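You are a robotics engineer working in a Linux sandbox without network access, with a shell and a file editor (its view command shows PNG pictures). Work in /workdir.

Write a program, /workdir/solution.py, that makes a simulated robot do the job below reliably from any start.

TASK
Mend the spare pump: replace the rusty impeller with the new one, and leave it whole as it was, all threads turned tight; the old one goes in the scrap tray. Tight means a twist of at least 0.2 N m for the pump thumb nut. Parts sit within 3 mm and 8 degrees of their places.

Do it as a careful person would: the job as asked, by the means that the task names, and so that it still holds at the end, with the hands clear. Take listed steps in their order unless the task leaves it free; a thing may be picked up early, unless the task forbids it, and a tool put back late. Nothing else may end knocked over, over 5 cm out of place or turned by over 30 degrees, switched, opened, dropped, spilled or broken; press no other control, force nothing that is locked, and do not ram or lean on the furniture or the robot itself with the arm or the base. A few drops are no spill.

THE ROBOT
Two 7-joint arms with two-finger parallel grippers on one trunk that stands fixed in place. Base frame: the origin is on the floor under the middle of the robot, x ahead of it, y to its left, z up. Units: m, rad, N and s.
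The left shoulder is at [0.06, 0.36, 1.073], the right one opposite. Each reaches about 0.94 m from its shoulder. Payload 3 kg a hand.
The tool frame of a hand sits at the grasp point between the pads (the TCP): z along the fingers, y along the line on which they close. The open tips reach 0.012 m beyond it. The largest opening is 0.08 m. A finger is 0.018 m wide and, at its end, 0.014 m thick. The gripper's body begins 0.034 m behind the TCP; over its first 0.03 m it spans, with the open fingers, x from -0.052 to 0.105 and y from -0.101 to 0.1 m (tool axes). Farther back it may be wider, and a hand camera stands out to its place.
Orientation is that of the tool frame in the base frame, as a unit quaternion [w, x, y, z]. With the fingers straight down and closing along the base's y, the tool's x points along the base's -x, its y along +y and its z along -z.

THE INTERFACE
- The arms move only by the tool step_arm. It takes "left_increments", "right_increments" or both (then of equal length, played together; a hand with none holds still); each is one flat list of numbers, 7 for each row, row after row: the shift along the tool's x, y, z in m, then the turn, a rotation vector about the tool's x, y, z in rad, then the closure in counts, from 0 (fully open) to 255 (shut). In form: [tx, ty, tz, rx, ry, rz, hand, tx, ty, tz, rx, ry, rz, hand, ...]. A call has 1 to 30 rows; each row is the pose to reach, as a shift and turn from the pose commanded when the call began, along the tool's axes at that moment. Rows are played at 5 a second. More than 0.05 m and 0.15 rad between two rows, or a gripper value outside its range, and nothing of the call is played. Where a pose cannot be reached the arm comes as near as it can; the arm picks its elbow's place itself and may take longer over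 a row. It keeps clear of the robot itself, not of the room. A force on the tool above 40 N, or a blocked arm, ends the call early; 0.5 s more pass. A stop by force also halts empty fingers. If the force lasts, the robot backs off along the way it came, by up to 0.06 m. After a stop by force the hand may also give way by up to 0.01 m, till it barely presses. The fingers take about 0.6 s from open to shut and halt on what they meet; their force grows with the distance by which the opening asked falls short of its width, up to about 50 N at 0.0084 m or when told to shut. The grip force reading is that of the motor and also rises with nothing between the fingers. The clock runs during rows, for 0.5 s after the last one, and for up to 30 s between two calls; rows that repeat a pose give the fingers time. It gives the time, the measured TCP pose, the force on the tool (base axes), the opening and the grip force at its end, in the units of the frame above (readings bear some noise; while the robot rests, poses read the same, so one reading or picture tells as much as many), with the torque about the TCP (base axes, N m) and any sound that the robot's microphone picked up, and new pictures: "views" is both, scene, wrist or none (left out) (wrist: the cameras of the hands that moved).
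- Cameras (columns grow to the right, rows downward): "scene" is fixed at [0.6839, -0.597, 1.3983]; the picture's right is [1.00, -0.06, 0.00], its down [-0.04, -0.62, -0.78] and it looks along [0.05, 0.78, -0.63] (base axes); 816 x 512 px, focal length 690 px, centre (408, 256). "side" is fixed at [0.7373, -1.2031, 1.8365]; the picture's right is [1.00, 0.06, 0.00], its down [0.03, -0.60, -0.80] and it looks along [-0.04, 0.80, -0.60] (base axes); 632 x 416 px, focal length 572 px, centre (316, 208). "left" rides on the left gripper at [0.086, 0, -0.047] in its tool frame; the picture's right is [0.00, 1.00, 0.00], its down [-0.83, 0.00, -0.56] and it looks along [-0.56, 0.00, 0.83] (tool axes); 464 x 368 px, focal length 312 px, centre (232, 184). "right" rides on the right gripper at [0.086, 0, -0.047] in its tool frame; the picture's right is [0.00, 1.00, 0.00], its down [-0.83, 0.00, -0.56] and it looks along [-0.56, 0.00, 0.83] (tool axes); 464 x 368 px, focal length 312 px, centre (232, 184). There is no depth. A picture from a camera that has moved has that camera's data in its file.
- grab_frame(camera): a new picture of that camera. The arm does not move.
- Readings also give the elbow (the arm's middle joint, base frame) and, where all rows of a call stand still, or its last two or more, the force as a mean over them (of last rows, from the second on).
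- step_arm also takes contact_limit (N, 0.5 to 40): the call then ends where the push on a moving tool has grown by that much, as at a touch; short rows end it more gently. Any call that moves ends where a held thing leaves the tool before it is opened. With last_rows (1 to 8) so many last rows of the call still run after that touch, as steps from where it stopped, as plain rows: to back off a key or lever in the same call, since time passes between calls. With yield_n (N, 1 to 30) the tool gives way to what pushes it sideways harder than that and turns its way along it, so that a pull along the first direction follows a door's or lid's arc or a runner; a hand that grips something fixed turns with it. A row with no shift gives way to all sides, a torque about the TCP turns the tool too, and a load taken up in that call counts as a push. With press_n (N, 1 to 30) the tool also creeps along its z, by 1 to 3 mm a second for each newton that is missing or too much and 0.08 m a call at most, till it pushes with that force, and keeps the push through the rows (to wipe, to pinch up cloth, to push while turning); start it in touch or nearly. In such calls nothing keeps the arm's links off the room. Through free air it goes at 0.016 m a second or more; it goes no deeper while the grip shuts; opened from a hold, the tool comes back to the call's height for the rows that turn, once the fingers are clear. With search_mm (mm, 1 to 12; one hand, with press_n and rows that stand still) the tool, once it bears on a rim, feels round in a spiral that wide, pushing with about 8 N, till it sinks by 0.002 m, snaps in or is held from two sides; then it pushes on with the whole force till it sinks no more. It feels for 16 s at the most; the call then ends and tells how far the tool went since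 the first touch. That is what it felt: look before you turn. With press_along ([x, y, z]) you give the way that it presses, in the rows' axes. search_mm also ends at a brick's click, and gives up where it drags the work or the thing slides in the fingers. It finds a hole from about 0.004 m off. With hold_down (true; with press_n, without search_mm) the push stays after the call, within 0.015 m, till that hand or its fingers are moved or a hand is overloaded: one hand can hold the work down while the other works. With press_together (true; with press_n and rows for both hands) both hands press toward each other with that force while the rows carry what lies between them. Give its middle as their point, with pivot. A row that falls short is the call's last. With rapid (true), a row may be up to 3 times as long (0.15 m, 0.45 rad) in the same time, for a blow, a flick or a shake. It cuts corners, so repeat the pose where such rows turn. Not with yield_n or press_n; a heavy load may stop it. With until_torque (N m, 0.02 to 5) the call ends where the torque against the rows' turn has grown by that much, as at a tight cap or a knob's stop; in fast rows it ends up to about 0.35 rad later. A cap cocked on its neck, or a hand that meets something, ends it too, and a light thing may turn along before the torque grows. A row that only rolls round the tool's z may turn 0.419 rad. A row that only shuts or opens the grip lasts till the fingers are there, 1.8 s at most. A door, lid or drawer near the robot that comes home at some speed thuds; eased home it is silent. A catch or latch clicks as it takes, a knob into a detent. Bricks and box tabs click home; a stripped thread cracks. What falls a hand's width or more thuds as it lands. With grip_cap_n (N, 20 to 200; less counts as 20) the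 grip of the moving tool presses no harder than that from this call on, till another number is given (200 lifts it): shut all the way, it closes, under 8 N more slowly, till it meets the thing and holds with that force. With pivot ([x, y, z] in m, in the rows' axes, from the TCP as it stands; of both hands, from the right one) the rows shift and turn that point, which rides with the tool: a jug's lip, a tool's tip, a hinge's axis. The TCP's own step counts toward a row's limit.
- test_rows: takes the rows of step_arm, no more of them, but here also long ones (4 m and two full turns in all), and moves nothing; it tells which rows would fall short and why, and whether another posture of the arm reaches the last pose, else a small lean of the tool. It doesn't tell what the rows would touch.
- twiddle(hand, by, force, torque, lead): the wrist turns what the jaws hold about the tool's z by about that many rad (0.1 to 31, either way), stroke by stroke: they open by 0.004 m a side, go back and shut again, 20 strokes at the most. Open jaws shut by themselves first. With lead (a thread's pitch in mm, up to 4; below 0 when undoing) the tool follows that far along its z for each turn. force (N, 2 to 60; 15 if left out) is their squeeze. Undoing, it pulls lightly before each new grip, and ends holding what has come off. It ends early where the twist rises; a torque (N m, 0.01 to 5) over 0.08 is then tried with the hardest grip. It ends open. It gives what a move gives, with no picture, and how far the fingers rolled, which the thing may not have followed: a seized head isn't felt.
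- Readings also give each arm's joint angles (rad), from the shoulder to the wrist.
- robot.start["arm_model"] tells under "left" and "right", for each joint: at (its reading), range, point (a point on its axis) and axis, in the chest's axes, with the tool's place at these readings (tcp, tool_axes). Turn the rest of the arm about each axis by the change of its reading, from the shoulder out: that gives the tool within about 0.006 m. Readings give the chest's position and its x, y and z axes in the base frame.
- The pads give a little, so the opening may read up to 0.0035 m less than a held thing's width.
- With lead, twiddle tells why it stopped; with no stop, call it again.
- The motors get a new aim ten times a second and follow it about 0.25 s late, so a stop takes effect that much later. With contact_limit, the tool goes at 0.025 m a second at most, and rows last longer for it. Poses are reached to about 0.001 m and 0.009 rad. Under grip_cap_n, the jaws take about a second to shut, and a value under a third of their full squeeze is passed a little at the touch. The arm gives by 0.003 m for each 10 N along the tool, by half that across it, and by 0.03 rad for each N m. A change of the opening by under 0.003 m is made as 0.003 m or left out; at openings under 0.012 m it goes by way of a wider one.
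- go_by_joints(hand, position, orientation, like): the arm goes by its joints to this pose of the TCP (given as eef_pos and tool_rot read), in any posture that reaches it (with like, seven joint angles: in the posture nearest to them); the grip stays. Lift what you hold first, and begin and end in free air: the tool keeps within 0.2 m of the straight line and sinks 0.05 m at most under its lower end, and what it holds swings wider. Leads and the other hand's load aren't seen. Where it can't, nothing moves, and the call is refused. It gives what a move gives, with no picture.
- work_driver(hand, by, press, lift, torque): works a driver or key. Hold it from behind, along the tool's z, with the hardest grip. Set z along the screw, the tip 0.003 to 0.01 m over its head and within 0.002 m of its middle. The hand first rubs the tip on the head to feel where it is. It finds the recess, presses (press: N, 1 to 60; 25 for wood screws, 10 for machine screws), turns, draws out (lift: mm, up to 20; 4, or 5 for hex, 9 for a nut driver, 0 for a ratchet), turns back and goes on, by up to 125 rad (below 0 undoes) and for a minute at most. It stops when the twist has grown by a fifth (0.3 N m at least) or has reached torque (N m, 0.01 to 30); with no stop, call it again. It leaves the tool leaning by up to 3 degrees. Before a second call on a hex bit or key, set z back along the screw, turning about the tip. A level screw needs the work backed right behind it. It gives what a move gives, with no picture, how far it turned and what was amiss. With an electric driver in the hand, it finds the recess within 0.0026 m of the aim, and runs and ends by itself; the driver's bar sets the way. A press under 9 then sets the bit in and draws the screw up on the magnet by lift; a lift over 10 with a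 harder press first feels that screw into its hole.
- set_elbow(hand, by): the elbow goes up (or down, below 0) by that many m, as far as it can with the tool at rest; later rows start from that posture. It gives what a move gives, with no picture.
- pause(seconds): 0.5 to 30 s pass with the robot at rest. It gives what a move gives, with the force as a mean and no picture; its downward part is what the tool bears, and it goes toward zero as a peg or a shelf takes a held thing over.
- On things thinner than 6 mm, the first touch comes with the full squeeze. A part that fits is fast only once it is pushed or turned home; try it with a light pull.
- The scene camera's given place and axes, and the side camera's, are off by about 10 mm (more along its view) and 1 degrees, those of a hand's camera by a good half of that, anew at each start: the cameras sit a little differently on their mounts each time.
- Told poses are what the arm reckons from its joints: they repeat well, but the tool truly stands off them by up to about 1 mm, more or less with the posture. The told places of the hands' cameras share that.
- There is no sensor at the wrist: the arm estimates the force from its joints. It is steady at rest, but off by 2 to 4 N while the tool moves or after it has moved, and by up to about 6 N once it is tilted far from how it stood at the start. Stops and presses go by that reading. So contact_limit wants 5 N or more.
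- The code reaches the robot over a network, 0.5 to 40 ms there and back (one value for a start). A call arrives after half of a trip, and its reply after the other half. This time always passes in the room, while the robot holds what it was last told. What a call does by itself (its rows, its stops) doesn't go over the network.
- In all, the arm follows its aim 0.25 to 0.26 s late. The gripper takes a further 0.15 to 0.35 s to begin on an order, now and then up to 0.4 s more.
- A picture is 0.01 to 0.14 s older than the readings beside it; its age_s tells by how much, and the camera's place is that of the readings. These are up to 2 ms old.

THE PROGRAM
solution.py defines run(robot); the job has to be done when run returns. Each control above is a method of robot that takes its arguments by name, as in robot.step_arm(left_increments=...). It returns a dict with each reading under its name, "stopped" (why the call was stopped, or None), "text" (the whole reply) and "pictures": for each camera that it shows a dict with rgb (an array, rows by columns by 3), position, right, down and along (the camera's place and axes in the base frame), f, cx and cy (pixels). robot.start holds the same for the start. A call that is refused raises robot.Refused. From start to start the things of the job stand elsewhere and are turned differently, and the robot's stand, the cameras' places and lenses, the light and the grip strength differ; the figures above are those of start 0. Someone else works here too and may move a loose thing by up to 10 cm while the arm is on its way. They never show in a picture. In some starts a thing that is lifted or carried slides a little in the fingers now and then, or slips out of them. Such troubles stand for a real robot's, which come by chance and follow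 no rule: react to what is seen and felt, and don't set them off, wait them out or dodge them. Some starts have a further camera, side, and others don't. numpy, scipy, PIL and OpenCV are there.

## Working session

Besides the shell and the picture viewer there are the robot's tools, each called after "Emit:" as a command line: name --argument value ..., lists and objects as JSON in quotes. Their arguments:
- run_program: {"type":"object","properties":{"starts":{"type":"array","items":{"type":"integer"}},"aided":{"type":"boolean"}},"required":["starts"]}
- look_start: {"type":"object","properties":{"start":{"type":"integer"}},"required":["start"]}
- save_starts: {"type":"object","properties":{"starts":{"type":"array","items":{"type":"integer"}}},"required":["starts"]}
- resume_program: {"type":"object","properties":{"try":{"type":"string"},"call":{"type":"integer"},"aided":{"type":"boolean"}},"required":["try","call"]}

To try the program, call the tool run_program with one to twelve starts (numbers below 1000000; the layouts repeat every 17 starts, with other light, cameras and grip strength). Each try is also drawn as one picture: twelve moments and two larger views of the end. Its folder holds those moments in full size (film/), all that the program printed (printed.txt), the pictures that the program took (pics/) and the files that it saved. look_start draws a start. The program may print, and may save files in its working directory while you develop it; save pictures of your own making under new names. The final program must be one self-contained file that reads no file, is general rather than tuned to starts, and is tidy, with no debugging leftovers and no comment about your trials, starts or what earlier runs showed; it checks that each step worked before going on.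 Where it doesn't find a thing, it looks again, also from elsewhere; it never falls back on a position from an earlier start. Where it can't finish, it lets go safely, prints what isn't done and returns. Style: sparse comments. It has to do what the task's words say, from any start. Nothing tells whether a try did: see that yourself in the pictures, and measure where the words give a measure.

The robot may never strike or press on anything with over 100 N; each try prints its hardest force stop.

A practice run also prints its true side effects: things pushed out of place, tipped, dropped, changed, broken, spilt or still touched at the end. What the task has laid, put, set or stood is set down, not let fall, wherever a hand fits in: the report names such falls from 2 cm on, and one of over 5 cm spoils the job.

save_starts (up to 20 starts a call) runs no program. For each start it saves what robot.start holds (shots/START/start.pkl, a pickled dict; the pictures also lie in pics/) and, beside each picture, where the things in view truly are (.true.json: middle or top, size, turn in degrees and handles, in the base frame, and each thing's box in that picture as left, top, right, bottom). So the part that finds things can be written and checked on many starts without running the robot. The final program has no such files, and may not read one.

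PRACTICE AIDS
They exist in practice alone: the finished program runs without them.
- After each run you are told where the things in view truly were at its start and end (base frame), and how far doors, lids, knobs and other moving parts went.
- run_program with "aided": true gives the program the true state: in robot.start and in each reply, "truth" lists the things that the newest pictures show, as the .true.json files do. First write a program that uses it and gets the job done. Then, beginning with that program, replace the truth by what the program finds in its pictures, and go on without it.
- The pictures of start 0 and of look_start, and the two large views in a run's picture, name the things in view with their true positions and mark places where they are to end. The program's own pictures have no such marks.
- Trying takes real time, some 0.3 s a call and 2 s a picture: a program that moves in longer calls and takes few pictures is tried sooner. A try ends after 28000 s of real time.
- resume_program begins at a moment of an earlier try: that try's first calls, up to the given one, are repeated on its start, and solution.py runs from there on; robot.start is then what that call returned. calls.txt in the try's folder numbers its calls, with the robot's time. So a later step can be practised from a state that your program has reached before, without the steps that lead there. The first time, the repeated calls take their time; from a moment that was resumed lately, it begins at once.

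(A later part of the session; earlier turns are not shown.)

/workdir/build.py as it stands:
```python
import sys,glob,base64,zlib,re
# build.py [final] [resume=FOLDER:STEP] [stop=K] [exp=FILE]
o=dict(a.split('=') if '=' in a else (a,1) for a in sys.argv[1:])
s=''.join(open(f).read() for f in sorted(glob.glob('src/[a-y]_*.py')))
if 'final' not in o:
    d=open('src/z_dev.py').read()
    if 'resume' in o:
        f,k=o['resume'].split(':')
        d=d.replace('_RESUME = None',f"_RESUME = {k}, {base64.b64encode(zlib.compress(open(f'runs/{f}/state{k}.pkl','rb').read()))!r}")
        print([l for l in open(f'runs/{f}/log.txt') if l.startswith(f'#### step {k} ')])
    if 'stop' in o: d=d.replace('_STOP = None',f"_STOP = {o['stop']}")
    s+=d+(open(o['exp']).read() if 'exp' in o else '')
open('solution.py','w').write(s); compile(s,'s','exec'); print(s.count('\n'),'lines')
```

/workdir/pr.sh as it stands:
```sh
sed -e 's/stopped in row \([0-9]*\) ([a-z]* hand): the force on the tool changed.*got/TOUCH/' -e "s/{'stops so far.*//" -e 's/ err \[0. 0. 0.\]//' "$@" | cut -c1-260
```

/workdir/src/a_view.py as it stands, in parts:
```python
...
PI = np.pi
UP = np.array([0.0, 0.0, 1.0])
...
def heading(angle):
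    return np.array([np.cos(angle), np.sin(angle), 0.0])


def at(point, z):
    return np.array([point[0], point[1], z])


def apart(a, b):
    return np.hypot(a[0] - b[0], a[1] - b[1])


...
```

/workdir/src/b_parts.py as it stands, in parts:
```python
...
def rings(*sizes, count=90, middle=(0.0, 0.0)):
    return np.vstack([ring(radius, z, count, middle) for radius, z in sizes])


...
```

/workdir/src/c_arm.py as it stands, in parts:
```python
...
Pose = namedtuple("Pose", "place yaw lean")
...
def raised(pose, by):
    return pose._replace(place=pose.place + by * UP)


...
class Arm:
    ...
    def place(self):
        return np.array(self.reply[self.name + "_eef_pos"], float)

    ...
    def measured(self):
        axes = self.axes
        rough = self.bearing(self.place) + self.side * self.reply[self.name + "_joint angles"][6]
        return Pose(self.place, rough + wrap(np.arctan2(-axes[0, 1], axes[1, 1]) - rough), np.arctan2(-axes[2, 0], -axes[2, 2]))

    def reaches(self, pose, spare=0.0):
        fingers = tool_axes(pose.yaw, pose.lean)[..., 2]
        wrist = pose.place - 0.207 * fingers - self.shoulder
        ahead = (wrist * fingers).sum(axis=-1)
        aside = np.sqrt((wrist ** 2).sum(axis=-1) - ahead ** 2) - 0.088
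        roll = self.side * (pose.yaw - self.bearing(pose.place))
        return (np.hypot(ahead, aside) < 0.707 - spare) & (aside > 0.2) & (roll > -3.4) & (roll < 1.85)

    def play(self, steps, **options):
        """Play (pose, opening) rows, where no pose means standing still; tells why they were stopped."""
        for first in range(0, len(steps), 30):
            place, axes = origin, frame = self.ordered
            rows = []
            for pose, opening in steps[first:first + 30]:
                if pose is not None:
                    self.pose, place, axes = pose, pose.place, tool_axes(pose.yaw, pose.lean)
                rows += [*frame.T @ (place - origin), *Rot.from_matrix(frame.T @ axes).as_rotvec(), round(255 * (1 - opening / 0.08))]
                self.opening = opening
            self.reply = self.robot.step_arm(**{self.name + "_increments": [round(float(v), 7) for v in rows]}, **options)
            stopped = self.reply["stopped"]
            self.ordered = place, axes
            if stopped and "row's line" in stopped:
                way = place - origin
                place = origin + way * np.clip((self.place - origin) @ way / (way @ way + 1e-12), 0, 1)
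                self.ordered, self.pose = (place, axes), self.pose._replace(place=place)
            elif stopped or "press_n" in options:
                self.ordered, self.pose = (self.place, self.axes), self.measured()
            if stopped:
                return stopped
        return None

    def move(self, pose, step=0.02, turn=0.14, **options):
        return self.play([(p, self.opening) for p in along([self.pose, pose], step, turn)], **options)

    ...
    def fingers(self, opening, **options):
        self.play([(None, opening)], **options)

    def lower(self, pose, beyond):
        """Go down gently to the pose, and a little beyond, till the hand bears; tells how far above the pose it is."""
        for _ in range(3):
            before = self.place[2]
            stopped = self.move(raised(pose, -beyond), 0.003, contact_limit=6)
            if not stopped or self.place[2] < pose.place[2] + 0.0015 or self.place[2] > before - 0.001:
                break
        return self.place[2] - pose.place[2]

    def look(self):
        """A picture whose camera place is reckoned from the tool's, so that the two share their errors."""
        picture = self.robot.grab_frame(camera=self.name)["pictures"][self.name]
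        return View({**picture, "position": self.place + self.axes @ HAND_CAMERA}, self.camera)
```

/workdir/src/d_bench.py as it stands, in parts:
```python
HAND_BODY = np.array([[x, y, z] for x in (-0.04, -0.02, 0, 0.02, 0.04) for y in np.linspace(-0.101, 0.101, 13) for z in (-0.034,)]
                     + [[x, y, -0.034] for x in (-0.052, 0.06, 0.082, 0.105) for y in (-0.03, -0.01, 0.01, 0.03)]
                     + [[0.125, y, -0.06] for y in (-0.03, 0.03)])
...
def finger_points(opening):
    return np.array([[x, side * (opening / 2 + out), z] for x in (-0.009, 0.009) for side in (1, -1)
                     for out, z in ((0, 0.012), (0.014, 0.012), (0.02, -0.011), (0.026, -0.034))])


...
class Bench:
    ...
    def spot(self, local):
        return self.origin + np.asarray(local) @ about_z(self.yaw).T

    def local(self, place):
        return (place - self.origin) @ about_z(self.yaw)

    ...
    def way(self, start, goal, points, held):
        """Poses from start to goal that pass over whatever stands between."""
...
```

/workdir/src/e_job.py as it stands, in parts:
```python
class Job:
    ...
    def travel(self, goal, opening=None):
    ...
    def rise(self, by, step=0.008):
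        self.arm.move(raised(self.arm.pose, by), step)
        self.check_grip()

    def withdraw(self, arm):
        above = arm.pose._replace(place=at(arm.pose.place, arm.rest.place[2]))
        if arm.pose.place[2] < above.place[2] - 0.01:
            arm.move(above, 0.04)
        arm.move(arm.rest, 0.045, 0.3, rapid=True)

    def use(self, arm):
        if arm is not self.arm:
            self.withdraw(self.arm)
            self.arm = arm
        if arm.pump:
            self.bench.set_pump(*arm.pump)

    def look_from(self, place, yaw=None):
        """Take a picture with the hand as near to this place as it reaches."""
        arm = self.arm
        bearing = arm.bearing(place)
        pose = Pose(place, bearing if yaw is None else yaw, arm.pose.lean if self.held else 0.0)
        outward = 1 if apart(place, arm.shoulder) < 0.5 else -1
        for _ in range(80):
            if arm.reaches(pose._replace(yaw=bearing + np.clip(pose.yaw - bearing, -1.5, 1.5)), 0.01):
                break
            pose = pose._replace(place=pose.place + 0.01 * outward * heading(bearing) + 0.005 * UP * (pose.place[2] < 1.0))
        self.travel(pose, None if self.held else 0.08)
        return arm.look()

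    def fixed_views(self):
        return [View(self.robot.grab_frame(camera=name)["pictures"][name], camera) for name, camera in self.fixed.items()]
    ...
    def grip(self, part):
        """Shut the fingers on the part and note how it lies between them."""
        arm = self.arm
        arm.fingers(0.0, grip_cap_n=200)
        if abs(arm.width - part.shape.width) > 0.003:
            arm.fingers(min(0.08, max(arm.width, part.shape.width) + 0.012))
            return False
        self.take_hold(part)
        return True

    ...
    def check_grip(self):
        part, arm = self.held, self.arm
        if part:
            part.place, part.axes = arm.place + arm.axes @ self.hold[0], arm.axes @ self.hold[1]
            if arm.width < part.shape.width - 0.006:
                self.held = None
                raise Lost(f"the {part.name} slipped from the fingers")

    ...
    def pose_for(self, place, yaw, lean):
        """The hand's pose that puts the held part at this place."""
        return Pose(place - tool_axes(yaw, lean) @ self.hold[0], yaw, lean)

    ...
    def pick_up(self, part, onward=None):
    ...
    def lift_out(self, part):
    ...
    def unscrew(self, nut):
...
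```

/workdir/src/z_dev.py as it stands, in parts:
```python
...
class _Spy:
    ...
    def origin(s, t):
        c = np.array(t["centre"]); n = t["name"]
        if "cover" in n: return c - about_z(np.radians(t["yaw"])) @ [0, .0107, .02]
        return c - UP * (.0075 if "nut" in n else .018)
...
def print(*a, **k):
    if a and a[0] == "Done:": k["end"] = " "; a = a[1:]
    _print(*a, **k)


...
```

```bash
cd /workdir && head -5 runs/016_start0/log.txt | cut -c1-200; awk '/#### step 4/{f=1} /#### step 9/{f=0} f' runs/016_start9/log.txt | sed 's/in row \([0-9]*\) ([a-z]* hand): /r\1 /; s/the force on the tool changed.*/CONTACT/; s/contact_limit/cl/; s/grip_cap_n/g/; s/  */ /g' | cut -c1-190 | awk 'NR<88 || NR>140'
```

```text
#### step 0 look the bench over call 0
  1 t0.9 r step n2 [ 0.5353 -0.199   1.1232] e [0.  0.1 0.3] y-0 l-0.00 F [2.0, 1.9, 1.3] w 0.0799    
  2 t3.1 r step n8 [ 0.3891 -0.4799  1.1228] e [-0.9  0.  -0.1] y0 l0.00 F [0.8, 3.3, 1.7] w 0.0799    
  3 t4.0 l step n2 [0.4619 0.2571 1.1231] e [-0.1 -0.4  0.2] y-0 l-0.00 F [1.6, -0.3, -2.7] w 0.0799    
  4 t5.7 l step n6 [0.3899 0.4802 1.1227] e [-0.1  0.1 -0.2] y0 l0.00 F [2.1, -1.6, -1.4] w 0.0799    
#### step 4 take off the cover call 209
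> lift_out cover
 210 t405.1 r step n10 [ 0.767 -0.0672 0.8574] e [-0.5 -0. 0.1] y45 l0.00 F [-0.7, 1.4, -0.3] w 0.0481 
 211 t408.0 r step n12 cl=6 [ 0.7674 -0.0665 0.8229] e [-0.1 0.7 0.6] y45 l0.00 F [-0.6, 0.8, -0.2] w 0.0481 
 212 t409.6 r step n1 g=200 [ 0.7667 -0.0668 0.8228] e [-0.8 0.4 0.5] y45 l0.00 F [-1.2, 0.1, -0.6] w 0.0359 
= grip True [(0.13, [-0.1, 1.0, -0.0])]
 213 t412.3 r step n11 [ 0.7671 -0.0674 0.8543] e [-0.4 -0.2 -0. ] y45 l0.00 F [-0.6, 0.3, -3.5] w 0.0359 T[ 0.3 0.8 -30.3] y-45.0 t0 
> put_aside cover
 214 t415.5 r step n13 [ 0.6682 -0.1667 0.821 ] e [-0.1 -0.4 0.2] y15 l0.00 F [-0.2, -0.5, -1.6] w 0.0359 T[ 0.5 -0.1 -31. ] y-75.0 t0 
 215 pic right
= hold [-0.2 -0. 30.5] lean0.002 [(0.42, [0.2, 0.0, 0.1]), (0.47, [0.5, 0.2, 1.1]), (0.46, [-3.3, -0.9, 1.1]), (0.45, [4.4, 1.2, 1.1]), (0.34, [-0.5, -0.2, 1.5])] 
> set_down cover
 216 t416.6 r step n3 [ 0.6686 -0.166 0.797 ] e [0.3 0.3 1.2] y15 l0.00 F [-1.2, 0.1, -1.4] w 0.0359 T[ 0.1 0.2 -31. ] y-75.0 t0 
 217 t419.4 r step n12 cl=6 [ 0.6682 -0.1663 0.7707] e [-0.1 0. 7.9] y15 l0.00 F [-1.3, 1.5, 0.2] w 0.0359 T[ 0.5 0.5 -30.7] y-75.0 t0 r11 CONTACT
 218 t420.3 r step n1 [ 0.6681 -0.1662 0.7707] e [-0.2 0.1 -0. ] y15 l0.00 F [-1.5, 1.3, 0.0] w 0.0477 
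 219 t421.6 r step n4 [ 0.668 -0.1663 0.8206] e [-0.3 0. -0.1] y15 l0.00 F [-0.2, 0.4, -1.4] w 0.0477 
= set_down True [(0.34, [-0.5, -0.2, 1.5])]
 220 pic right
> find cover
= see cover True [ 0.6684 -0.1661 0.7401] y-75.3 t0 T[ 0.3 0.3 -0.1] y-75.0 t0 [(0.86, [0.0, -0.0, 0.1])]
 221 t422.7 r paus n1 seconds=0.5 [ 0.6681 -0.1661 0.8206] e [-0.2 0.2 -0.1] y15 l0.00 F [-0.3, 0.4, -1.2] w 0.0477 
#### step 5 scrap the rusty impeller call 221
> lift_out rusty impeller
 222 t425.1 r step n8 [ 0.7677 -0.0673 0.8414] e [ 0.2 -0.1 0.1] y22 l0.00 F [-1.1, 0.2, -1.3] w 0.0307 
 223 t428.0 r step n12 cl=6 [ 0.7679 -0.0676 0.8064] e [ 0.4 -0.4 0.1] y22 l0.00 F [-0.7, 1.3, 1.2] w 0.0307 
 224 t429.1 r step n1 g=200 [ 0.7678 -0.0675 0.8064] e [ 0.3 -0.3 0.1] y22 l0.00 F [-0.6, 1.6, 0.8] w 0.0181 
= grip True [(0.86, [0.0, -0.0, 0.1])]
 225 t433.2 r step n18 [ 0.7671 -0.0677 0.8577] e [-0.4 -0.5 0.4] y22 l0.00 F [-0.8, 0.8, -1.5] w 0.0181 T[ -0.1 -0.3 -33.7] y-45.0 t0 
> scrap rusty impeller
 226 t437.2 r step n17 [0.5999 0.1316 0.8973] e [ 0.4 0.6 -0.1] y82 l-0.00 F [-1.6, 0.7, -1.5] w 0.0181 T[ 0.1 -0.6 -33.3] y15.0 t0 
 227 pic right
= hold [ 0. 0. 33.1] lean-0.004 [(0.44, [0.1, 0.0, 0.2]), (0.44, [0.1, -0.2, 0.1]), (0.45, [-0.5, -4.0, 0.1]), (0.45, [0.6, 3.7, 0.0]), (0.43, [0.1, -0.1, 3.8])] 
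> find_tray rusty impeller
 228 t438.8 r step n5 [0.5993 0.1327 0.8278] e [-0.2 -0.3 0.4] y82 l-0.00 F [-0.5, 1.1, -1.6] w 0.0181 T[ -0.3 -0.7 -33.8] y15.0 t0 
 229 pic right
= hold [ 0. 0. 33.1] lean-0.004 [(0.39, [0.0, 0.0, 0.2]), (0.41, [-0.0, -0.2, 0.2]), (0.39, [-0.5, -4.1, 0.4]), (0.41, [0.5, 3.7, 0.2]), (0.41, [-0.0, -0.2, 4.0])] 
> find_tray rusty impeller
> set_down rusty impeller
 230 t440.0 r step n3 [0.5998 0.1328 0.8023] e [ 0.3 -0.2 -0.1] y82 l-0.00 F [-0.5, -0.1, -2.6] w 0.0181 T[ 0.2 0.2 -33.3] y15.0 t0 
 231 t442.7 r step n12 cl=6 [0.6002 0.1326 0.7776] e [ 0.7 -0.4 8.2] y82 l-0.00 F [-0.4, 0.7, -1.6] w 0.0181 T[ -0.2 -0.6 -33.6] y15.0 t0 r11 CONTACT
 232 t443.6 r step n1 [0.6003 0.1326 0.7777] e [ 0.8 -0.4 0.1] y82 l-0.00 F [-0.7, 0.8, -0.6] w 0.0303 
 233 t444.9 r step n4 [0.5997 0.133 0.827 ] e [ 0.2 0. -0.6] y82 l-0.00 F [0.9, 0.7, -1.4] w 0.0303 
= set_down True [(0.41, [-0.0, -0.2, 4.0])]
> is_scrapped 
 234 t446.2 r step n4 [0.5993 0.1329 0.9004] e [-0.2 0.1 0.1] y42 l0.00 F [0.1, 1.0, -1.0] w 0.0795 
 235 pic right
> find_tray 
= is_scrapped True [(0.41, [-0.0, -0.2, 4.0])]
 236 t447.3 r paus n1 seconds=0.5 [0.5993 0.1328 0.9001] e [-0.2 -0. -0.2] y42 l0.00 F [0.1, 1.1, -1.0] w 0.0795 
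#### step 6 fit the new impeller call 236
> pick_up new impeller
 237 t450.7 r step n13 [ 0.7665 -0.2421 0.8227] e [ 0.1 -1.3 -0.6] y30 l0.00 F [-0.4, 1.5, 0.5] w 0.0303 
 238 pic right
= see new impeller True [ 0.7674 -0.24 0.7402] y5.7 t0 T[-0.4 -0. -0.2] y-114.0 t0 [(0.75, [0.5, 0.2, -0.0])]
 239 t451.7 r step n2 [ 0.7675 -0.2396 0.8082] e [0.1 0.4 0. ] y30 l0.00 F [-1.1, 0.9, 0.4] w 0.0303 
 240 t454.6 r step n12 cl=6 [ 0.7667 -0.2402 0.7736] e [-0.7 -0.2 0.4] y30 l0.00 F [-1.6, -0.2, 0.8] w 0.0303 
 241 pic right
= between_fingers True [(0.52, [-0.5, -0.2, 0.4])]
 242 t455.8 r step n1 g=200 [ 0.7667 -0.2403 0.7736] e [-0.7 -0.3 0.4] y30 l0.00 F [-2.0, -0.3, 0.4] w 0.0185 
= grip True [(0.52, [-0.5, -0.2, 0.4])]
 243 t457.7 r step n7 [ 0.7668 -0.2393 0.8237] e [-0.6 0.7 0.5] y30 l0.00 F [-0.4, 0.3, -2.0] w 0.0185 T[ 0.2 -0.7 -33.7] y-114.0 t0 
> seat new impeller
 244 pic right
= hold [-0.6 -0. 33.4] lean0.004 [(0.41, [-0.0, -0.0, 0.0]), (0.43, [-0.8, -0.5, 0.3]), (0.41, [-4.1, -2.4, 0.4]), (0.43, [2.6, 1.5, 0.2]), (0.47, [-0.8, -0.5, 4.0])] 
> insert new impeller
 245 t461.1 r step n14 [ 0.766 -0.0673 0.8398] e [-0.9 0.4 0.1] y39 l0.00 F [-0.3, 0.6, -2.0] w 0.0185 T[ 0. 0.3 -33.8] y-105.0 t0 
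 246 pic right
= hold [-0.6 -0. 33.4] lean0.004 [(0.44, [-0.1, 0.1, -0.0]), (0.44, [-0.8, -0.4, 0.1]), (0.48, [-2.7, -2.0, -0.3]), (0.43, [2.2, 2.1, 0.1]), (0.44, [-0.7, -0.3, 4.0])] 
 247 t462.3 r step n3 [ 0.7672 -0.0678 0.8321] e [ 0.3 -0.1 0.4] y39 l0.00 F [0.0, 0.6, -1.6] w 0.0185 T[ -0.2 -0.2 -34.1] y-105.0 t0 
 248 t465.0 r step n10 cl=6 [ 0.7675 -0.067 0.8069] e [0.6 0.7 4.2] y39 l0.00 F [-0.4, -0.3, 0.2] w 0.0185 T[ -0.5 0. -33.9] y-105.0 t0 r10 CONTACT
 249 t466.1 r step n1 [ 0.7666 -0.0675 0.8069] e [-0.3 0.2 -0. ] y39 l0.00 F [-0.2, -0.2, 0.5] w 0.0303 
 250 t467.4 r step n4 [ 0.7667 -0.0678 0.856 ] e [-0.2 -0.1 -0.9] y39 l0.00 F [-0.2, 0.5, -0.3] w 0.0303 
> is_seated new impeller
 251 pic right
= is_seated True [(0.76, [0.0, -0.1, 0.1])]
 252 t468.6 r paus n1 seconds=0.5 [ 0.7668 -0.0678 0.8565] e [-0.1 -0.1 -0.4] y39 l0.00 F [-0.7, 0.4, -0.2] w 0.0303 
#### step 7 fit the cover call 252
> pick_up cover
 253 t470.4 r step n6 [ 0.6684 -0.1665 0.82 ] e [ 0. -0.4 -0.1] y15 l0.00 F [-0.5, 1.5, -1.1] w 0.0474 
 254 pic right
= see cover True [ 0.6684 -0.1659 0.74 ] y-75.3 t0 T[0.2 0.1 0. ] y-75.0 t0 [(0.87, [-0.0, 0.0, 0.0])]
 255 t471.5 r step n2 [ 0.6686 -0.1661 0.8045] e [ 0.2 -0.2 -0.5] y15 l0.00 F [-1.1, 0.2, -0.9] w 0.0474 
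 256 t474.4 r step n12 cl=6 [ 0.6688 -0.1658 0.7707] e [0.4 0.1 0.7] y15 l0.00 F [-1.1, 0.4, -0.2] w 0.0474 
 257 pic right
= between_fingers True [(0.48, [0.2, -0.1, 0.4])]
 258 t475.6 r step n1 g=200 [ 0.6685 -0.1655 0.7705] e [0.1 0.4 0.5] y15 l0.00 F [-1.1, 0.7, -0.9] w 0.0359 
= grip True [(0.48, [0.2, -0.1, 0.4])]
 297 t540.9 r step n3 [ 0.8089 -0.0261 0.8252] e [0.4 0. 0.3] y0 l0.16 F [-0.4, -1.0, -0.6] w 0.0259 
 298 t543.0 r step n5 g=200 [ 0.8086 -0.026 0.8249] e [0.1 0.1 0. ] y53 l0.16 F [-1.5, 0.3, -0.9] w 0.0263 
 299 t544.2 r step n3 [ 0.8087 -0.0262 0.8248] e [ 0.2 -0.1 0.1] y0 l0.16 F [-1.2, -0.7, -1.2] w 0.0263 
 300 t546.3 r step n5 g=200 [ 0.8087 -0.0259 0.8247] e [ 0.2 0.2 -0. ] y53 l0.16 F [1.1, 1.9, 0.1] w 0.0255 
 301 t547.4 r step n3 [ 0.8087 -0.0262 0.8246] e [ 0.2 -0.1 0.1] y0 l0.16 F [0.0, -0.2, -0.5] w 0.0255 
 302 t549.5 r step n5 g=200 [ 0.8084 -0.0261 0.8242] e [-0.1 0. -0.3] y53 l0.16 F [-0.3, 0.9, -1.4] w 0.0255 
 303 t550.6 r step n3 [ 0.8085 -0.0262 0.8241] e [ 0. -0.1 -0.3] y0 l0.16 F [-1.5, -0.7, 0.3] w 0.0255 
 304 t552.7 r step n5 g=200 [ 0.8083 -0.0262 0.8245] e [-0.2 -0.1 0.1] y53 l0.16 F [-1.0, 1.1, -0.8] w 0.0259 
 305 t553.8 r step n3 [ 0.8084 -0.0262 0.8243] e [-0.1 -0.1 0.1] y0 l0.16 F [-0.2, -0.1, -0.6] w 0.0259 
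 306 t556.1 r step n5 g=200 [ 0.8083 -0.0262 0.8242] e [-0.2 -0.1 0. ] y53 l0.16 F [-2.2, 0.4, -1.8] w 0.0263 
 307 t557.2 r step n3 [ 0.8084 -0.0262 0.8241] e [-0.1 -0.1 0.1] y0 l0.16 F [-0.5, -1.4, 0.1] w 0.0263 
 308 t559.5 r step n5 g=200 [ 0.8091 -0.0255 0.8239] e [ 0.6 0.6 -0.1] y53 l0.16 F [-2.4, 2.1, 0.6] w 0.0259 
 309 t560.6 r step n3 [ 0.8093 -0.0264 0.8238] e [ 0.8 -0.3 -0. ] y0 l0.16 F [3.9, 2.7, -0.4] w 0.0255 
 310 t563.4 r step n5 g=200 [ 0.809 -0.0256 0.824 ] e [0.5 0.5 0.2] y53 l0.16 F [0.1, 2.3, -0.6] w 0.0255 
 311 t564.5 r step n3 [ 0.8092 -0.0262 0.824 ] e [ 0.7 -0.1 0.4] y0 l0.16 F [0.0, -1.1, -1.0] w 0.0255 
 312 t566.8 r step n5 g=200 [ 0.8085 -0.026 0.8239] e [0. 0.1 0.3] y53 l0.16 F [-2.5, 0.8, 0.7] w 0.0259 
 313 t567.9 r step n3 [ 0.8087 -0.0263 0.8238] e [ 0.2 -0.2 0.4] y0 l0.16 F [-1.2, 0.2, -0.4] w 0.0259 
 314 t570.0 r step n5 g=200 [ 0.8085 -0.0261 0.8235] e [0. 0. 0.1] y53 l0.16 F [-2.8, 0.5, -1.0] w 0.0263 
 315 t571.1 r step n3 [ 0.8088 -0.0262 0.8235] e [ 0.3 -0.1 0.2] y0 l0.16 F [-1.5, -1.8, -0.8] w 0.0263 
 316 t573.4 r step n5 g=200 [ 0.8089 -0.0256 0.823 ] e [ 0.4 0.5 -0.3] y53 l0.16 F [-0.8, 2.7, -0.7] w 0.0259 
 317 t574.5 r step n3 [ 0.8094 -0.0262 0.8229] e [ 0.9 -0.1 -0.2] y0 l0.16 F [-1.0, -2.0, -1.2] w 0.0259 
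 318 t576.8 r step n5 g=200 [ 0.8089 -0.0255 0.8225] e [ 0.4 0.6 -0.6] y53 l0.16 F [-1.1, 1.1, -1.0] w 0.0255 
 319 t578.0 r step n3 [ 0.8093 -0.0264 0.8224] e [ 0.8 -0.3 -0.5] y0 l0.16 F [-0.8, -0.5, 0.0] w 0.0255 
 320 t580.2 r step n5 g=200 [ 0.8091 -0.0256 0.8234] e [0.6 0.5 0.5] y53 l0.16 F [-1.6, 0.9, 0.5] w 0.0259 
 321 t581.4 r step n3 [ 0.8094 -0.0263 0.8234] e [ 0.9 -0.2 0.7] y0 l0.16 F [2.9, 0.4, 0.5] w 0.0255 
 322 t583.3 r step n5 g=200 [ 0.809 -0.0255 0.8219] e [ 0.5 0.6 -0.8] y53 l0.16 F [1.2, 2.3, -1.3] w 0.0263 
 323 t584.5 r step n3 [ 0.8093 -0.0264 0.8218] e [ 0.8 -0.3 -0.7] y0 l0.16 F [0.8, -1.5, 0.6] w 0.0263 
 324 t587.3 r step n5 g=200 [ 0.8088 -0.0256 0.8219] e [ 0.3 0.5 -0.6] y53 l0.16 F [-0.7, 1.7, -0.8] w 0.0259 
 325 t588.5 r step n3 [ 0.8091 -0.0261 0.8217] e [ 0.6 0. -0.6] y0 l0.16 F [0.4, -1.7, -0.8] w 0.0259 
 326 t590.9 r step n5 g=200 [ 0.8093 -0.0253 0.8233] e [0.8 0.8 1. ] y53 l0.16 F [-0.8, 2.0, 0.7] w 0.0255 
 327 t592.0 r step n3 [ 0.8097 -0.0262 0.8233] e [ 1.2 -0.1 1.1] y0 l0.16 F [5.5, 2.0, -1.5] w 0.0255 
 328 t595.4 r step n5 g=200 [ 0.8089 -0.0256 0.8231] e [0.4 0.5 0.9] y53 l0.16 F [-2.5, -0.1, 1.0] w 0.0255 
 329 t596.5 r step n3 [ 0.8094 -0.0263 0.8229] e [ 0.9 -0.2 0.9] y0 l0.16 F [-1.2, -2.4, 3.2] w 0.0255 
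 330 t598.6 r step n5 g=200 [ 0.8091 -0.0253 0.8221] e [0.6 0.8 0.1] y53 l0.16 F [-1.2, 1.0, 0.2] w 0.0259 
 331 t599.8 r step n3 [ 0.8099 -0.0263 0.822 ] e [ 1.4 -0.2 0.2] y0 l0.16 F [4.8, 1.5, -0.8] w 0.0259 
 332 t602.1 r step n5 g=200 [ 0.8092 -0.0249 0.8208] e [ 0.7 1.2 -1. ] y53 l0.16 F [2.6, 2.0, -0.8] w 0.0263 
 333 t603.2 r step n3 [ 0.8097 -0.026 0.8206] e [ 1.2 0.1 -1. ] y0 l0.16 F [4.0, -0.5, -0.6] w 0.0263 
 334 t606.1 r step n5 g=200 [ 0.809 -0.0256 0.8219] e [0.5 0.5 0.3] y53 l0.16 F [1.0, 0.7, -1.3] w 0.0255 
 335 t607.2 r step n3 [ 0.8096 -0.0263 0.8216] e [ 1.1 -0.2 0.2] y0 l0.16 F [0.2, -2.9, -0.1] w 0.0255 
 336 t609.5 r step n5 g=200 [ 0.8088 -0.0256 0.8207] e [ 0.3 0.5 -0.7] y53 l0.16 F [-0.4, 0.4, -1.0] w 0.0255 
 337 t610.6 r step n3 [ 0.8092 -0.0263 0.821 ] e [ 0.7 -0.2 -0.3] y0 l0.16 F [0.8, -2.3, -0.7] w 0.0255 
 338 t613.0 r step n5 g=200 [ 0.809 -0.0254 0.8214] e [0.5 0.7 0.1] y53 l0.16 F [-0.2, 0.5, 0.8] w 0.0259 
 339 t614.1 r step n3 [ 0.8097 -0.0261 0.8213] e [1.2 0. 0.2] y0 l0.16 F [-0.4, -1.9, -0.2] w 0.0259 
 340 t616.2 r step n5 g=200 [ 0.8089 -0.0252 0.8208] e [ 0.4 0.9 -0.3] y53 l0.16 F [0.0, 0.9, -0.7] w 0.0263 
 341 t617.3 r step n3 [ 0.8097 -0.0263 0.8204] e [ 1.2 -0.2 -0.5] y0 l0.16 F [0.4, -1.8, -0.2] w 0.0263 
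 342 t619.6 r step n5 g=200 [ 0.8092 -0.0253 0.8204] e [ 0.7 0.8 -0.5] y53 l0.16 F [-2.1, -0.7, 0.8] w 0.0259 
 343 t620.7 r step n3 [ 0.8096 -0.0261 0.8201] e [ 1.1 0. -0.6] y0 l0.16 F [0.4, -0.5, -1.4] w 0.0259 
 344 t623.0 r step n5 g=200 [ 0.8096 -0.0247 0.8212] e [1.1 1.4 0.5] y53 l0.16 F [1.2, 2.4, -0.6] w 0.0255 
 345 t624.1 r step n3 [ 0.8104 -0.0262 0.8206] e [ 1.9 -0.1 0.1] y0 l0.16 F [2.8, 0.8, -0.8] w 0.0255 
 346 t626.8 r step n5 g=200 [ 0.8087 -0.0256 0.8206] e [0.2 0.5 0.1] y53 l0.16 F [-1.3, 0.5, 0.2] w 0.0259 
 347 t627.9 r step n3 [ 0.8093 -0.0262 0.8204] e [ 0.8 -0.1 0.1] y0 l0.16 F [0.3, -2.3, -0.1] w 0.0259 
 348 t630.2 r step n5 g=200 [ 0.8087 -0.0257 0.8198] e [ 0.2 0.4 -0.5] y53 l0.16 F [-1.0, 0.0, -0.3] w 0.0263 
 349 t631.5 r step n3 [ 0.809 -0.0262 0.8197] e [ 0.5 -0.1 -0.5] y0 l0.16 F [0.4, -2.5, 0.2] w 0.0263 
 350 t633.6 r step n5 g=200 [ 0.8091 -0.0252 0.82 ] e [ 0.6 0.9 -0.2] y53 l0.16 F [-3.5, -0.2, 0.6] w 0.0259 
 351 t634.8 r step n3 [ 0.8096 -0.0264 0.8201] e [ 1.1 -0.3 0.1] y0 l0.16 F [0.3, -1.5, 1.4] w 0.0259 
 352 t636.9 r step n5 g=200 [ 0.8096 -0.0249 0.8198] e [ 1.1 1.2 -0.2] y53 l0.16 F [-2.4, 0.6, 1.4] w 0.0255 
 353 t638.0 r step n3 [ 0.8102 -0.0263 0.8196] e [ 1.7 -0.2 -0.2] y0 l0.16 F [3.7, 2.1, -0.4] w 0.0255 
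 354 t640.7 r step n5 g=200 [ 0.8091 -0.0252 0.8198] e [0.6 0.9 0. ] y53 l0.16 F [0.4, -0.6, -0.7] w 0.0255 
 355 t641.9 r step n3 [ 0.8096 -0.0262 0.8199] e [ 1.1 -0.1 0.3] y0 l0.16 F [-0.4, -2.4, 0.4] w 0.0255 
 356 t644.0 r step n5 g=200 [ 0.8092 -0.0251 0.8193] e [ 0.7 1. -0.3] y53 l0.16 F [-0.4, 0.7, -1.0] w 0.0263 
 357 t645.1 r step n3 [ 0.8099 -0.0263 0.8191] e [ 1.4 -0.2 -0.3] y0 l0.16 F [0.9, -2.7, -0.3] w 0.0263 
 358 t647.6 r step n5 g=200 [ 0.8093 -0.0253 0.8192] e [ 0.8 0.8 -0.2] y50 l0.16 F [0.0, -1.0, 0.0] w 0.0259 
 359 t648.8 r step n3 [ 0.81 -0.0262 0.8192] e [ 1.5 -0.1 -0.1] y0 l0.16 F [0.4, -2.5, -0.2] w 0.0259 
 360 t651.1 r step n5 g=40 [ 0.8094 -0.0248 0.8197] e [0.9 1.3 0.4] y53 l0.16 F [-2.8, -1.4, 2.1] w 0.0255 
 361 t653.2 r step n8 until_torque=0.33 [ 0.8101 -0.0263 0.8196] e [ 1.6 -0.2 0.5] y0 l0.16 F [4.5, 0.8, 0.1] w 0.0255 
 362 t655.5 r step n5 g=40 [ 0.8092 -0.0248 0.8192] e [0.7 1.3 0.1] y53 l0.16 F [-1.1, 0.7, 1.3] w 0.0259 
 363 t657.6 r step n8 until_torque=0.33 [ 0.8102 -0.0263 0.819 ] e [ 1.7 -0.2 0.1] y0 l0.16 F [2.5, 0.2, 2.0] w 0.0255 
 364 t660.3 r step n5 g=40 [ 0.8093 -0.025 0.8184] e [ 0.8 1.1 -0.5] y53 l0.16 F [-0.5, 1.3, -0.1] w 0.0263 
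 365 t662.6 r step n8 until_torque=0.33 [ 0.8098 -0.0258 0.8183] e [ 1.3 0.3 -0.5] y0 l0.16 F [-0.9, 1.2, 0.0] w 0.0255 r7 the torque grew by the amount asked
 366 t664.5 r step n4 g=40 [ 0.8088 -0.0256 0.8195] e [0.3 0.5 0.7] y53 l0.16 F [-0.5, 2.1, 0.6] w 0.0255 
 367 t665.4 r step n8 until_torque=0.33 [ 0.8087 -0.0258 0.8193] e [0.2 0.3 0.5] y0 l0.16 F [-2.3, 0.5, 1.3] w 0.0255 r3 the torque grew by the amount asked
 368 t666.3 r step n1 [ 0.8085 -0.0262 0.8187] e [-0.2 -0.4 -0.6] y48 l0.16 F [-0.8, 0.8, -1.3] w 0.0374 
 369 t667.4 r step n3 [ 0.8091 -0.0256 0.8593] e [ 0.4 0.2 -0. ] y48 l0.16 F [-0.2, 0.5, -1.0] w 0.0374 
> is_seated thumb nut 3
 370 pic right
= is_seated True [(0.77, [-0.6, 3.3, 1.0])]
 371 t668.5 r paus n1 seconds=0.5 [ 0.8091 -0.0256 0.8591] e [ 0.4 0.2 -0.2] y48 l0.16 F [-0.2, 0.6, -1.0] w 0.0374 
```

View /workdir/runs/016_start9/film.png

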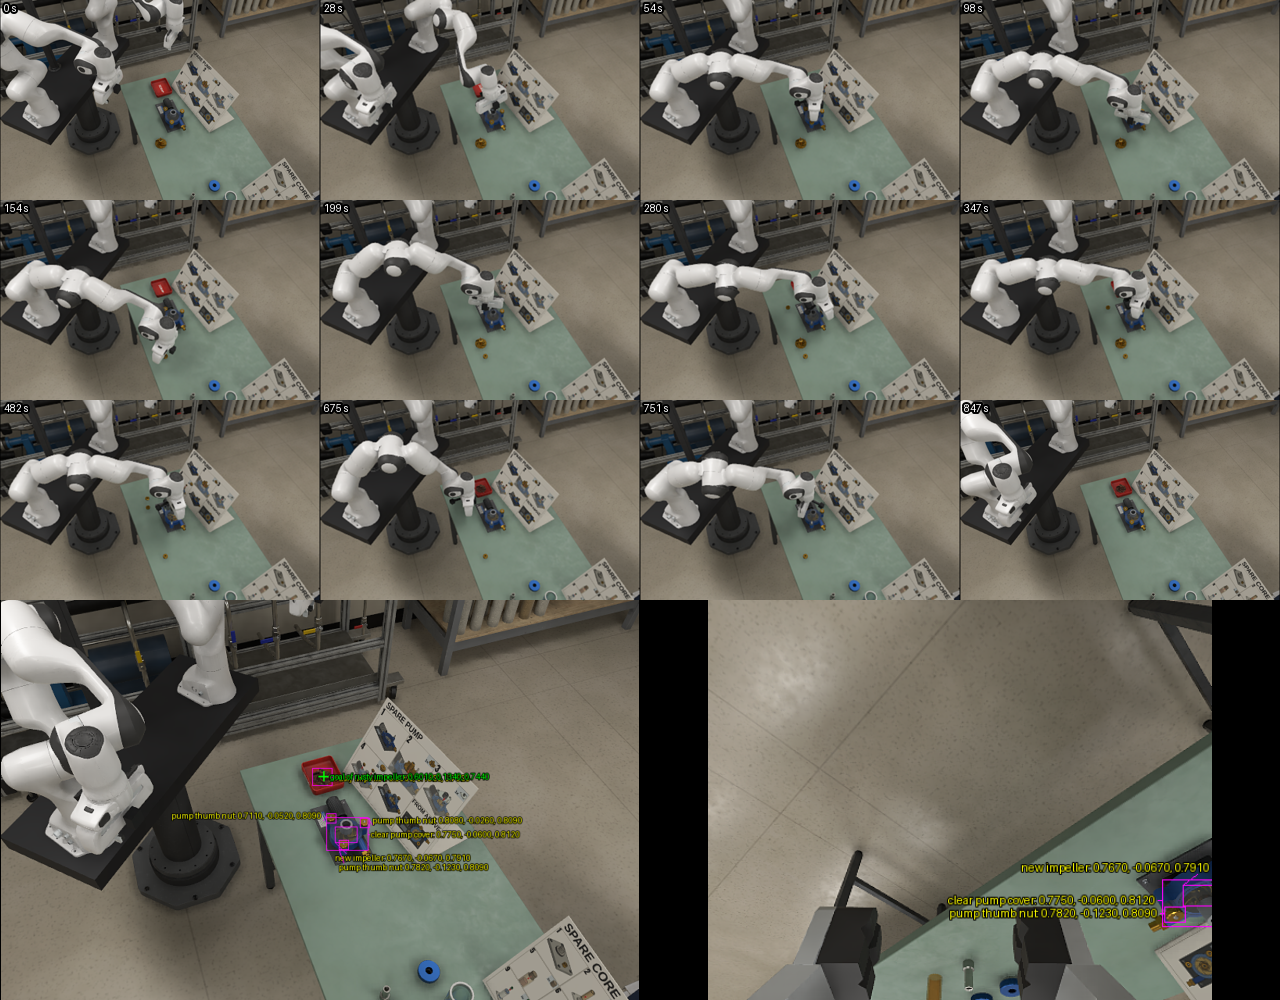

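```bash
cd /workdir && python3 - <<'E'
p='src/c_arm.py'; s=open(p).read()
s=s.replace('''            elif stopped or "press_n" in options:''','''            elif stopped or "press_n" in options or np.linalg.norm(self.place - place) > 0.006:''')
open(p,'w').write(s)
p='src/e_job.py'; s=open(p).read()
s=s.replace('''            if arm.width < part.shape.width - 0.006:''','''            if arm.width < 0.008 or "left the tool" in (arm.reply["stopped"] or ""):''')
old=s[s.index("    def withdraw(self, arm):"):s.index("    def use(self, arm):")]
s=s.replace(old,'''    def withdraw(self, arm):
        above = arm.nearest(Pose(at(arm.place, arm.rest.place[2] - 0.12), arm.pose.yaw, 0.0))
        if arm.place[2] < above.place[2]:
            arm.move(raised(arm.pose, 0.03), 0.02)
            arm.move(above, 0.04)
        arm.move(arm.rest, 0.045, 0.3, rapid=True)

''')
old=s[s.index("        bearing = arm.bearing(place)\n        pose = Pose(place, bearing if yaw"):s.index("        return arm.look()\n\n    def fixed_views")]
s=s.replace(old,'''        pose = Pose(place, arm.bearing(place) if yaw is None else yaw, arm.pose.lean if self.held else 0.0)
        self.travel(arm.nearest(pose), None if self.held else 0.08)
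''')
open(p,'w').write(s)
p='src/c_arm.py'; s=open(p).read()
s=s.replace('''    def play(self, steps''','''    def nearest(self, pose):
        """The pose, shifted as far as it takes to bring it within reach."""
        bearing = self.bearing(pose.place)
        outward = 1 if apart(pose.place, self.shoulder) < 0.5 else -1
        for _ in range(80):
            if self.reaches(pose._replace(yaw=bearing + np.clip(pose.yaw - bearing, -1.5, 1.5)), 0.01):
                break
            pose = pose._replace(place=pose.place + 0.01 * outward * heading(bearing) + 0.005 * UP * (pose.place[2] < 1.0))
        return pose

    def play(self, steps''')
open(p,'w').write(s)
E
mkdir -p exp; cat > exp/drops.py <<'E'

def _EXPERIMENT(job, k):
    if k != 1: return
    spy, bench = job.robot, job.bench
    rng = np.random.default_rng(int(bench.origin[0] * 1e6))
    cases = []
    def drop(part, key, maxlean):
        arm = job.arm
        home = bench.spot(part.home)
        a = bench.yaw + rng.uniform(-PI - 0.2, 0.2); d = rng.uniform(0.01, 0.1)
        p = at(home + d * heading(a), bench.origin[2] + rng.uniform(0.05, 0.07))
        pose = arm.nearest(job.pose_for(p, arm.bearing(p) + rng.uniform(-1, 1), -rng.uniform(0, maxlean)))
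        points = np.vstack([HAND_BODY, finger_points(0.05), job.hold[0] + rings((part.shape.tiers[0][0], 0), (part.shape.tiers[0][0] / 2, 0), count=18) @ job.hold[1].T])
        pose = bench.way(pose, pose, points, part)[-1]
        job.travel(pose)
        others = [t["centre"] for t in spy.truth if key in t["name"] and np.linalg.norm(np.array(t["centre"]) - arm.place) > 0.02] if key == "nut" else []
        job.held = None; part.place = None
        arm.fingers(part.shape.width + 0.012); job.rise(0.04, 0.02)
        n0 = spy.n; T = {}
        for turn in (0, 1.4, -1.4):
            job.look_from(at(p, bench.origin[2] + 0.24), arm.bearing(p) + turn)
            for t in spy.truth:
                if key in t["name"]: T[tuple(t["centre"])] = t
        known = others + [c["truth"]["centre"] for c in cases if c["key"] == key] + [q.place + 0.0075 * UP for q in job.nuts if q.place is not None and key == "nut"]
        T = [t for c, t in T.items() if all(np.linalg.norm(np.array(c) - o) > 0.006 for o in known)]
        if not T: print("gone", key); return
        t = min(T, key=lambda t: apart(t["centre"], p)); c = np.array(t["centre"]) + rng.normal(0, 0.003, 3)
        if c[2] < 0.7: print("floor", key); return
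        z = max(bench.origin[2] + (0.16 if any(x["key"] == "cover" for x in cases) or key == "cover" else 0.13), c[2] + 0.07)
        for turn in (1.4, 0, -1.4, -2.8):
            yaw = arm.bearing(c) + arm.side * turn
            q = arm.nearest(Pose(at(c, z) - heading(yaw) * (0.78 * (z - c[2] + 0.047) - 0.086), yaw, 0.0))
            q = bench.way(q, q, np.vstack([HAND_BODY, finger_points(0.08)]), None)[-1]
            job.look_from(q.place, yaw)
        cases.append(dict(key=key, truth=t, all=spy.truth, drop=pose.place, calls=(n0, spy.n), arm=arm.name))
        _pk.dump(cases, open("cases.pkl", "wb"))
        print(key[0], (bench.local(np.array(t["centre"])) * 1000).round().astype(int), t["tilt"], end="; ")
        part.place = np.array(t["centre"]) - UP * part.shape.tiers[-1][1] / 2
    if abs(bench.origin[0] - 0.732) < 0.002:
        arm = job.arm; spot = bench.spot([0.1, -0.15, 0])
        job.use(job.arms[0]); arm = job.arm; spot = bench.spot([-0.05, -0.18, 0])
        for lean, yaw in [(-l, bench.yaw + PI) for l in (0.7, 0.85, 1.0, 1.15, 1.3)] + [(l, bench.yaw) for l in (0.4, 0.5, 0.6, 0.75, 0.9)]:
            job.travel(Pose(spot + 0.09 * UP, yaw, lean), 0.027)
            print("lean", lean, round(1000 * arm.lower(Pose(spot + 0.008 * UP, yaw, lean), 0) + 8, 1), round(arm.measured().lean, 3), end="; ")
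            job.rise(0.03, 0.02)
    for part, key, lean in [(n, "nut", 0.7) for n in job.nuts] + [(job.cover, "cover", 0.15), (job.rusty, "rusty", 0.25), (job.new, "new", 0.25)]:
        try:
            if key == "rusty" and apart(job.cover.place, bench.origin) < 0.09: continue
            job.unscrew(part) if key == "nut" else job.pick_up(part) if key == "new" else job.lift_out(part)
            drop(part, key, lean)
        except Trouble as e:
            print(repr(e)); job.held = None; job.arm.fingers(0.05); job.rise(0.05)
    raise SystemExit
E
python3 dev/mock.py 2>&1 | cut -c1-60 | tail -5; python3 build.py exp=exp/drops.py
```

```text
13|542s 215c 23p lf0.139|r-0.00 292 (0.12,-0.09)|r-0.00 292 
14|638s 369c 23p lf0.103|r-0.00 292 (0.17,-0.10)|r-0.00 292 
15|618s 325c 23p lf0.097|r-0.00 292 (-0.03,-0.14)|r-0.00 292
16|538s 215c 23p lf0.148|r0.00 292 (0.11,-0.10)|r0.00 292 (-
39.76803636550903
1356 lines
```

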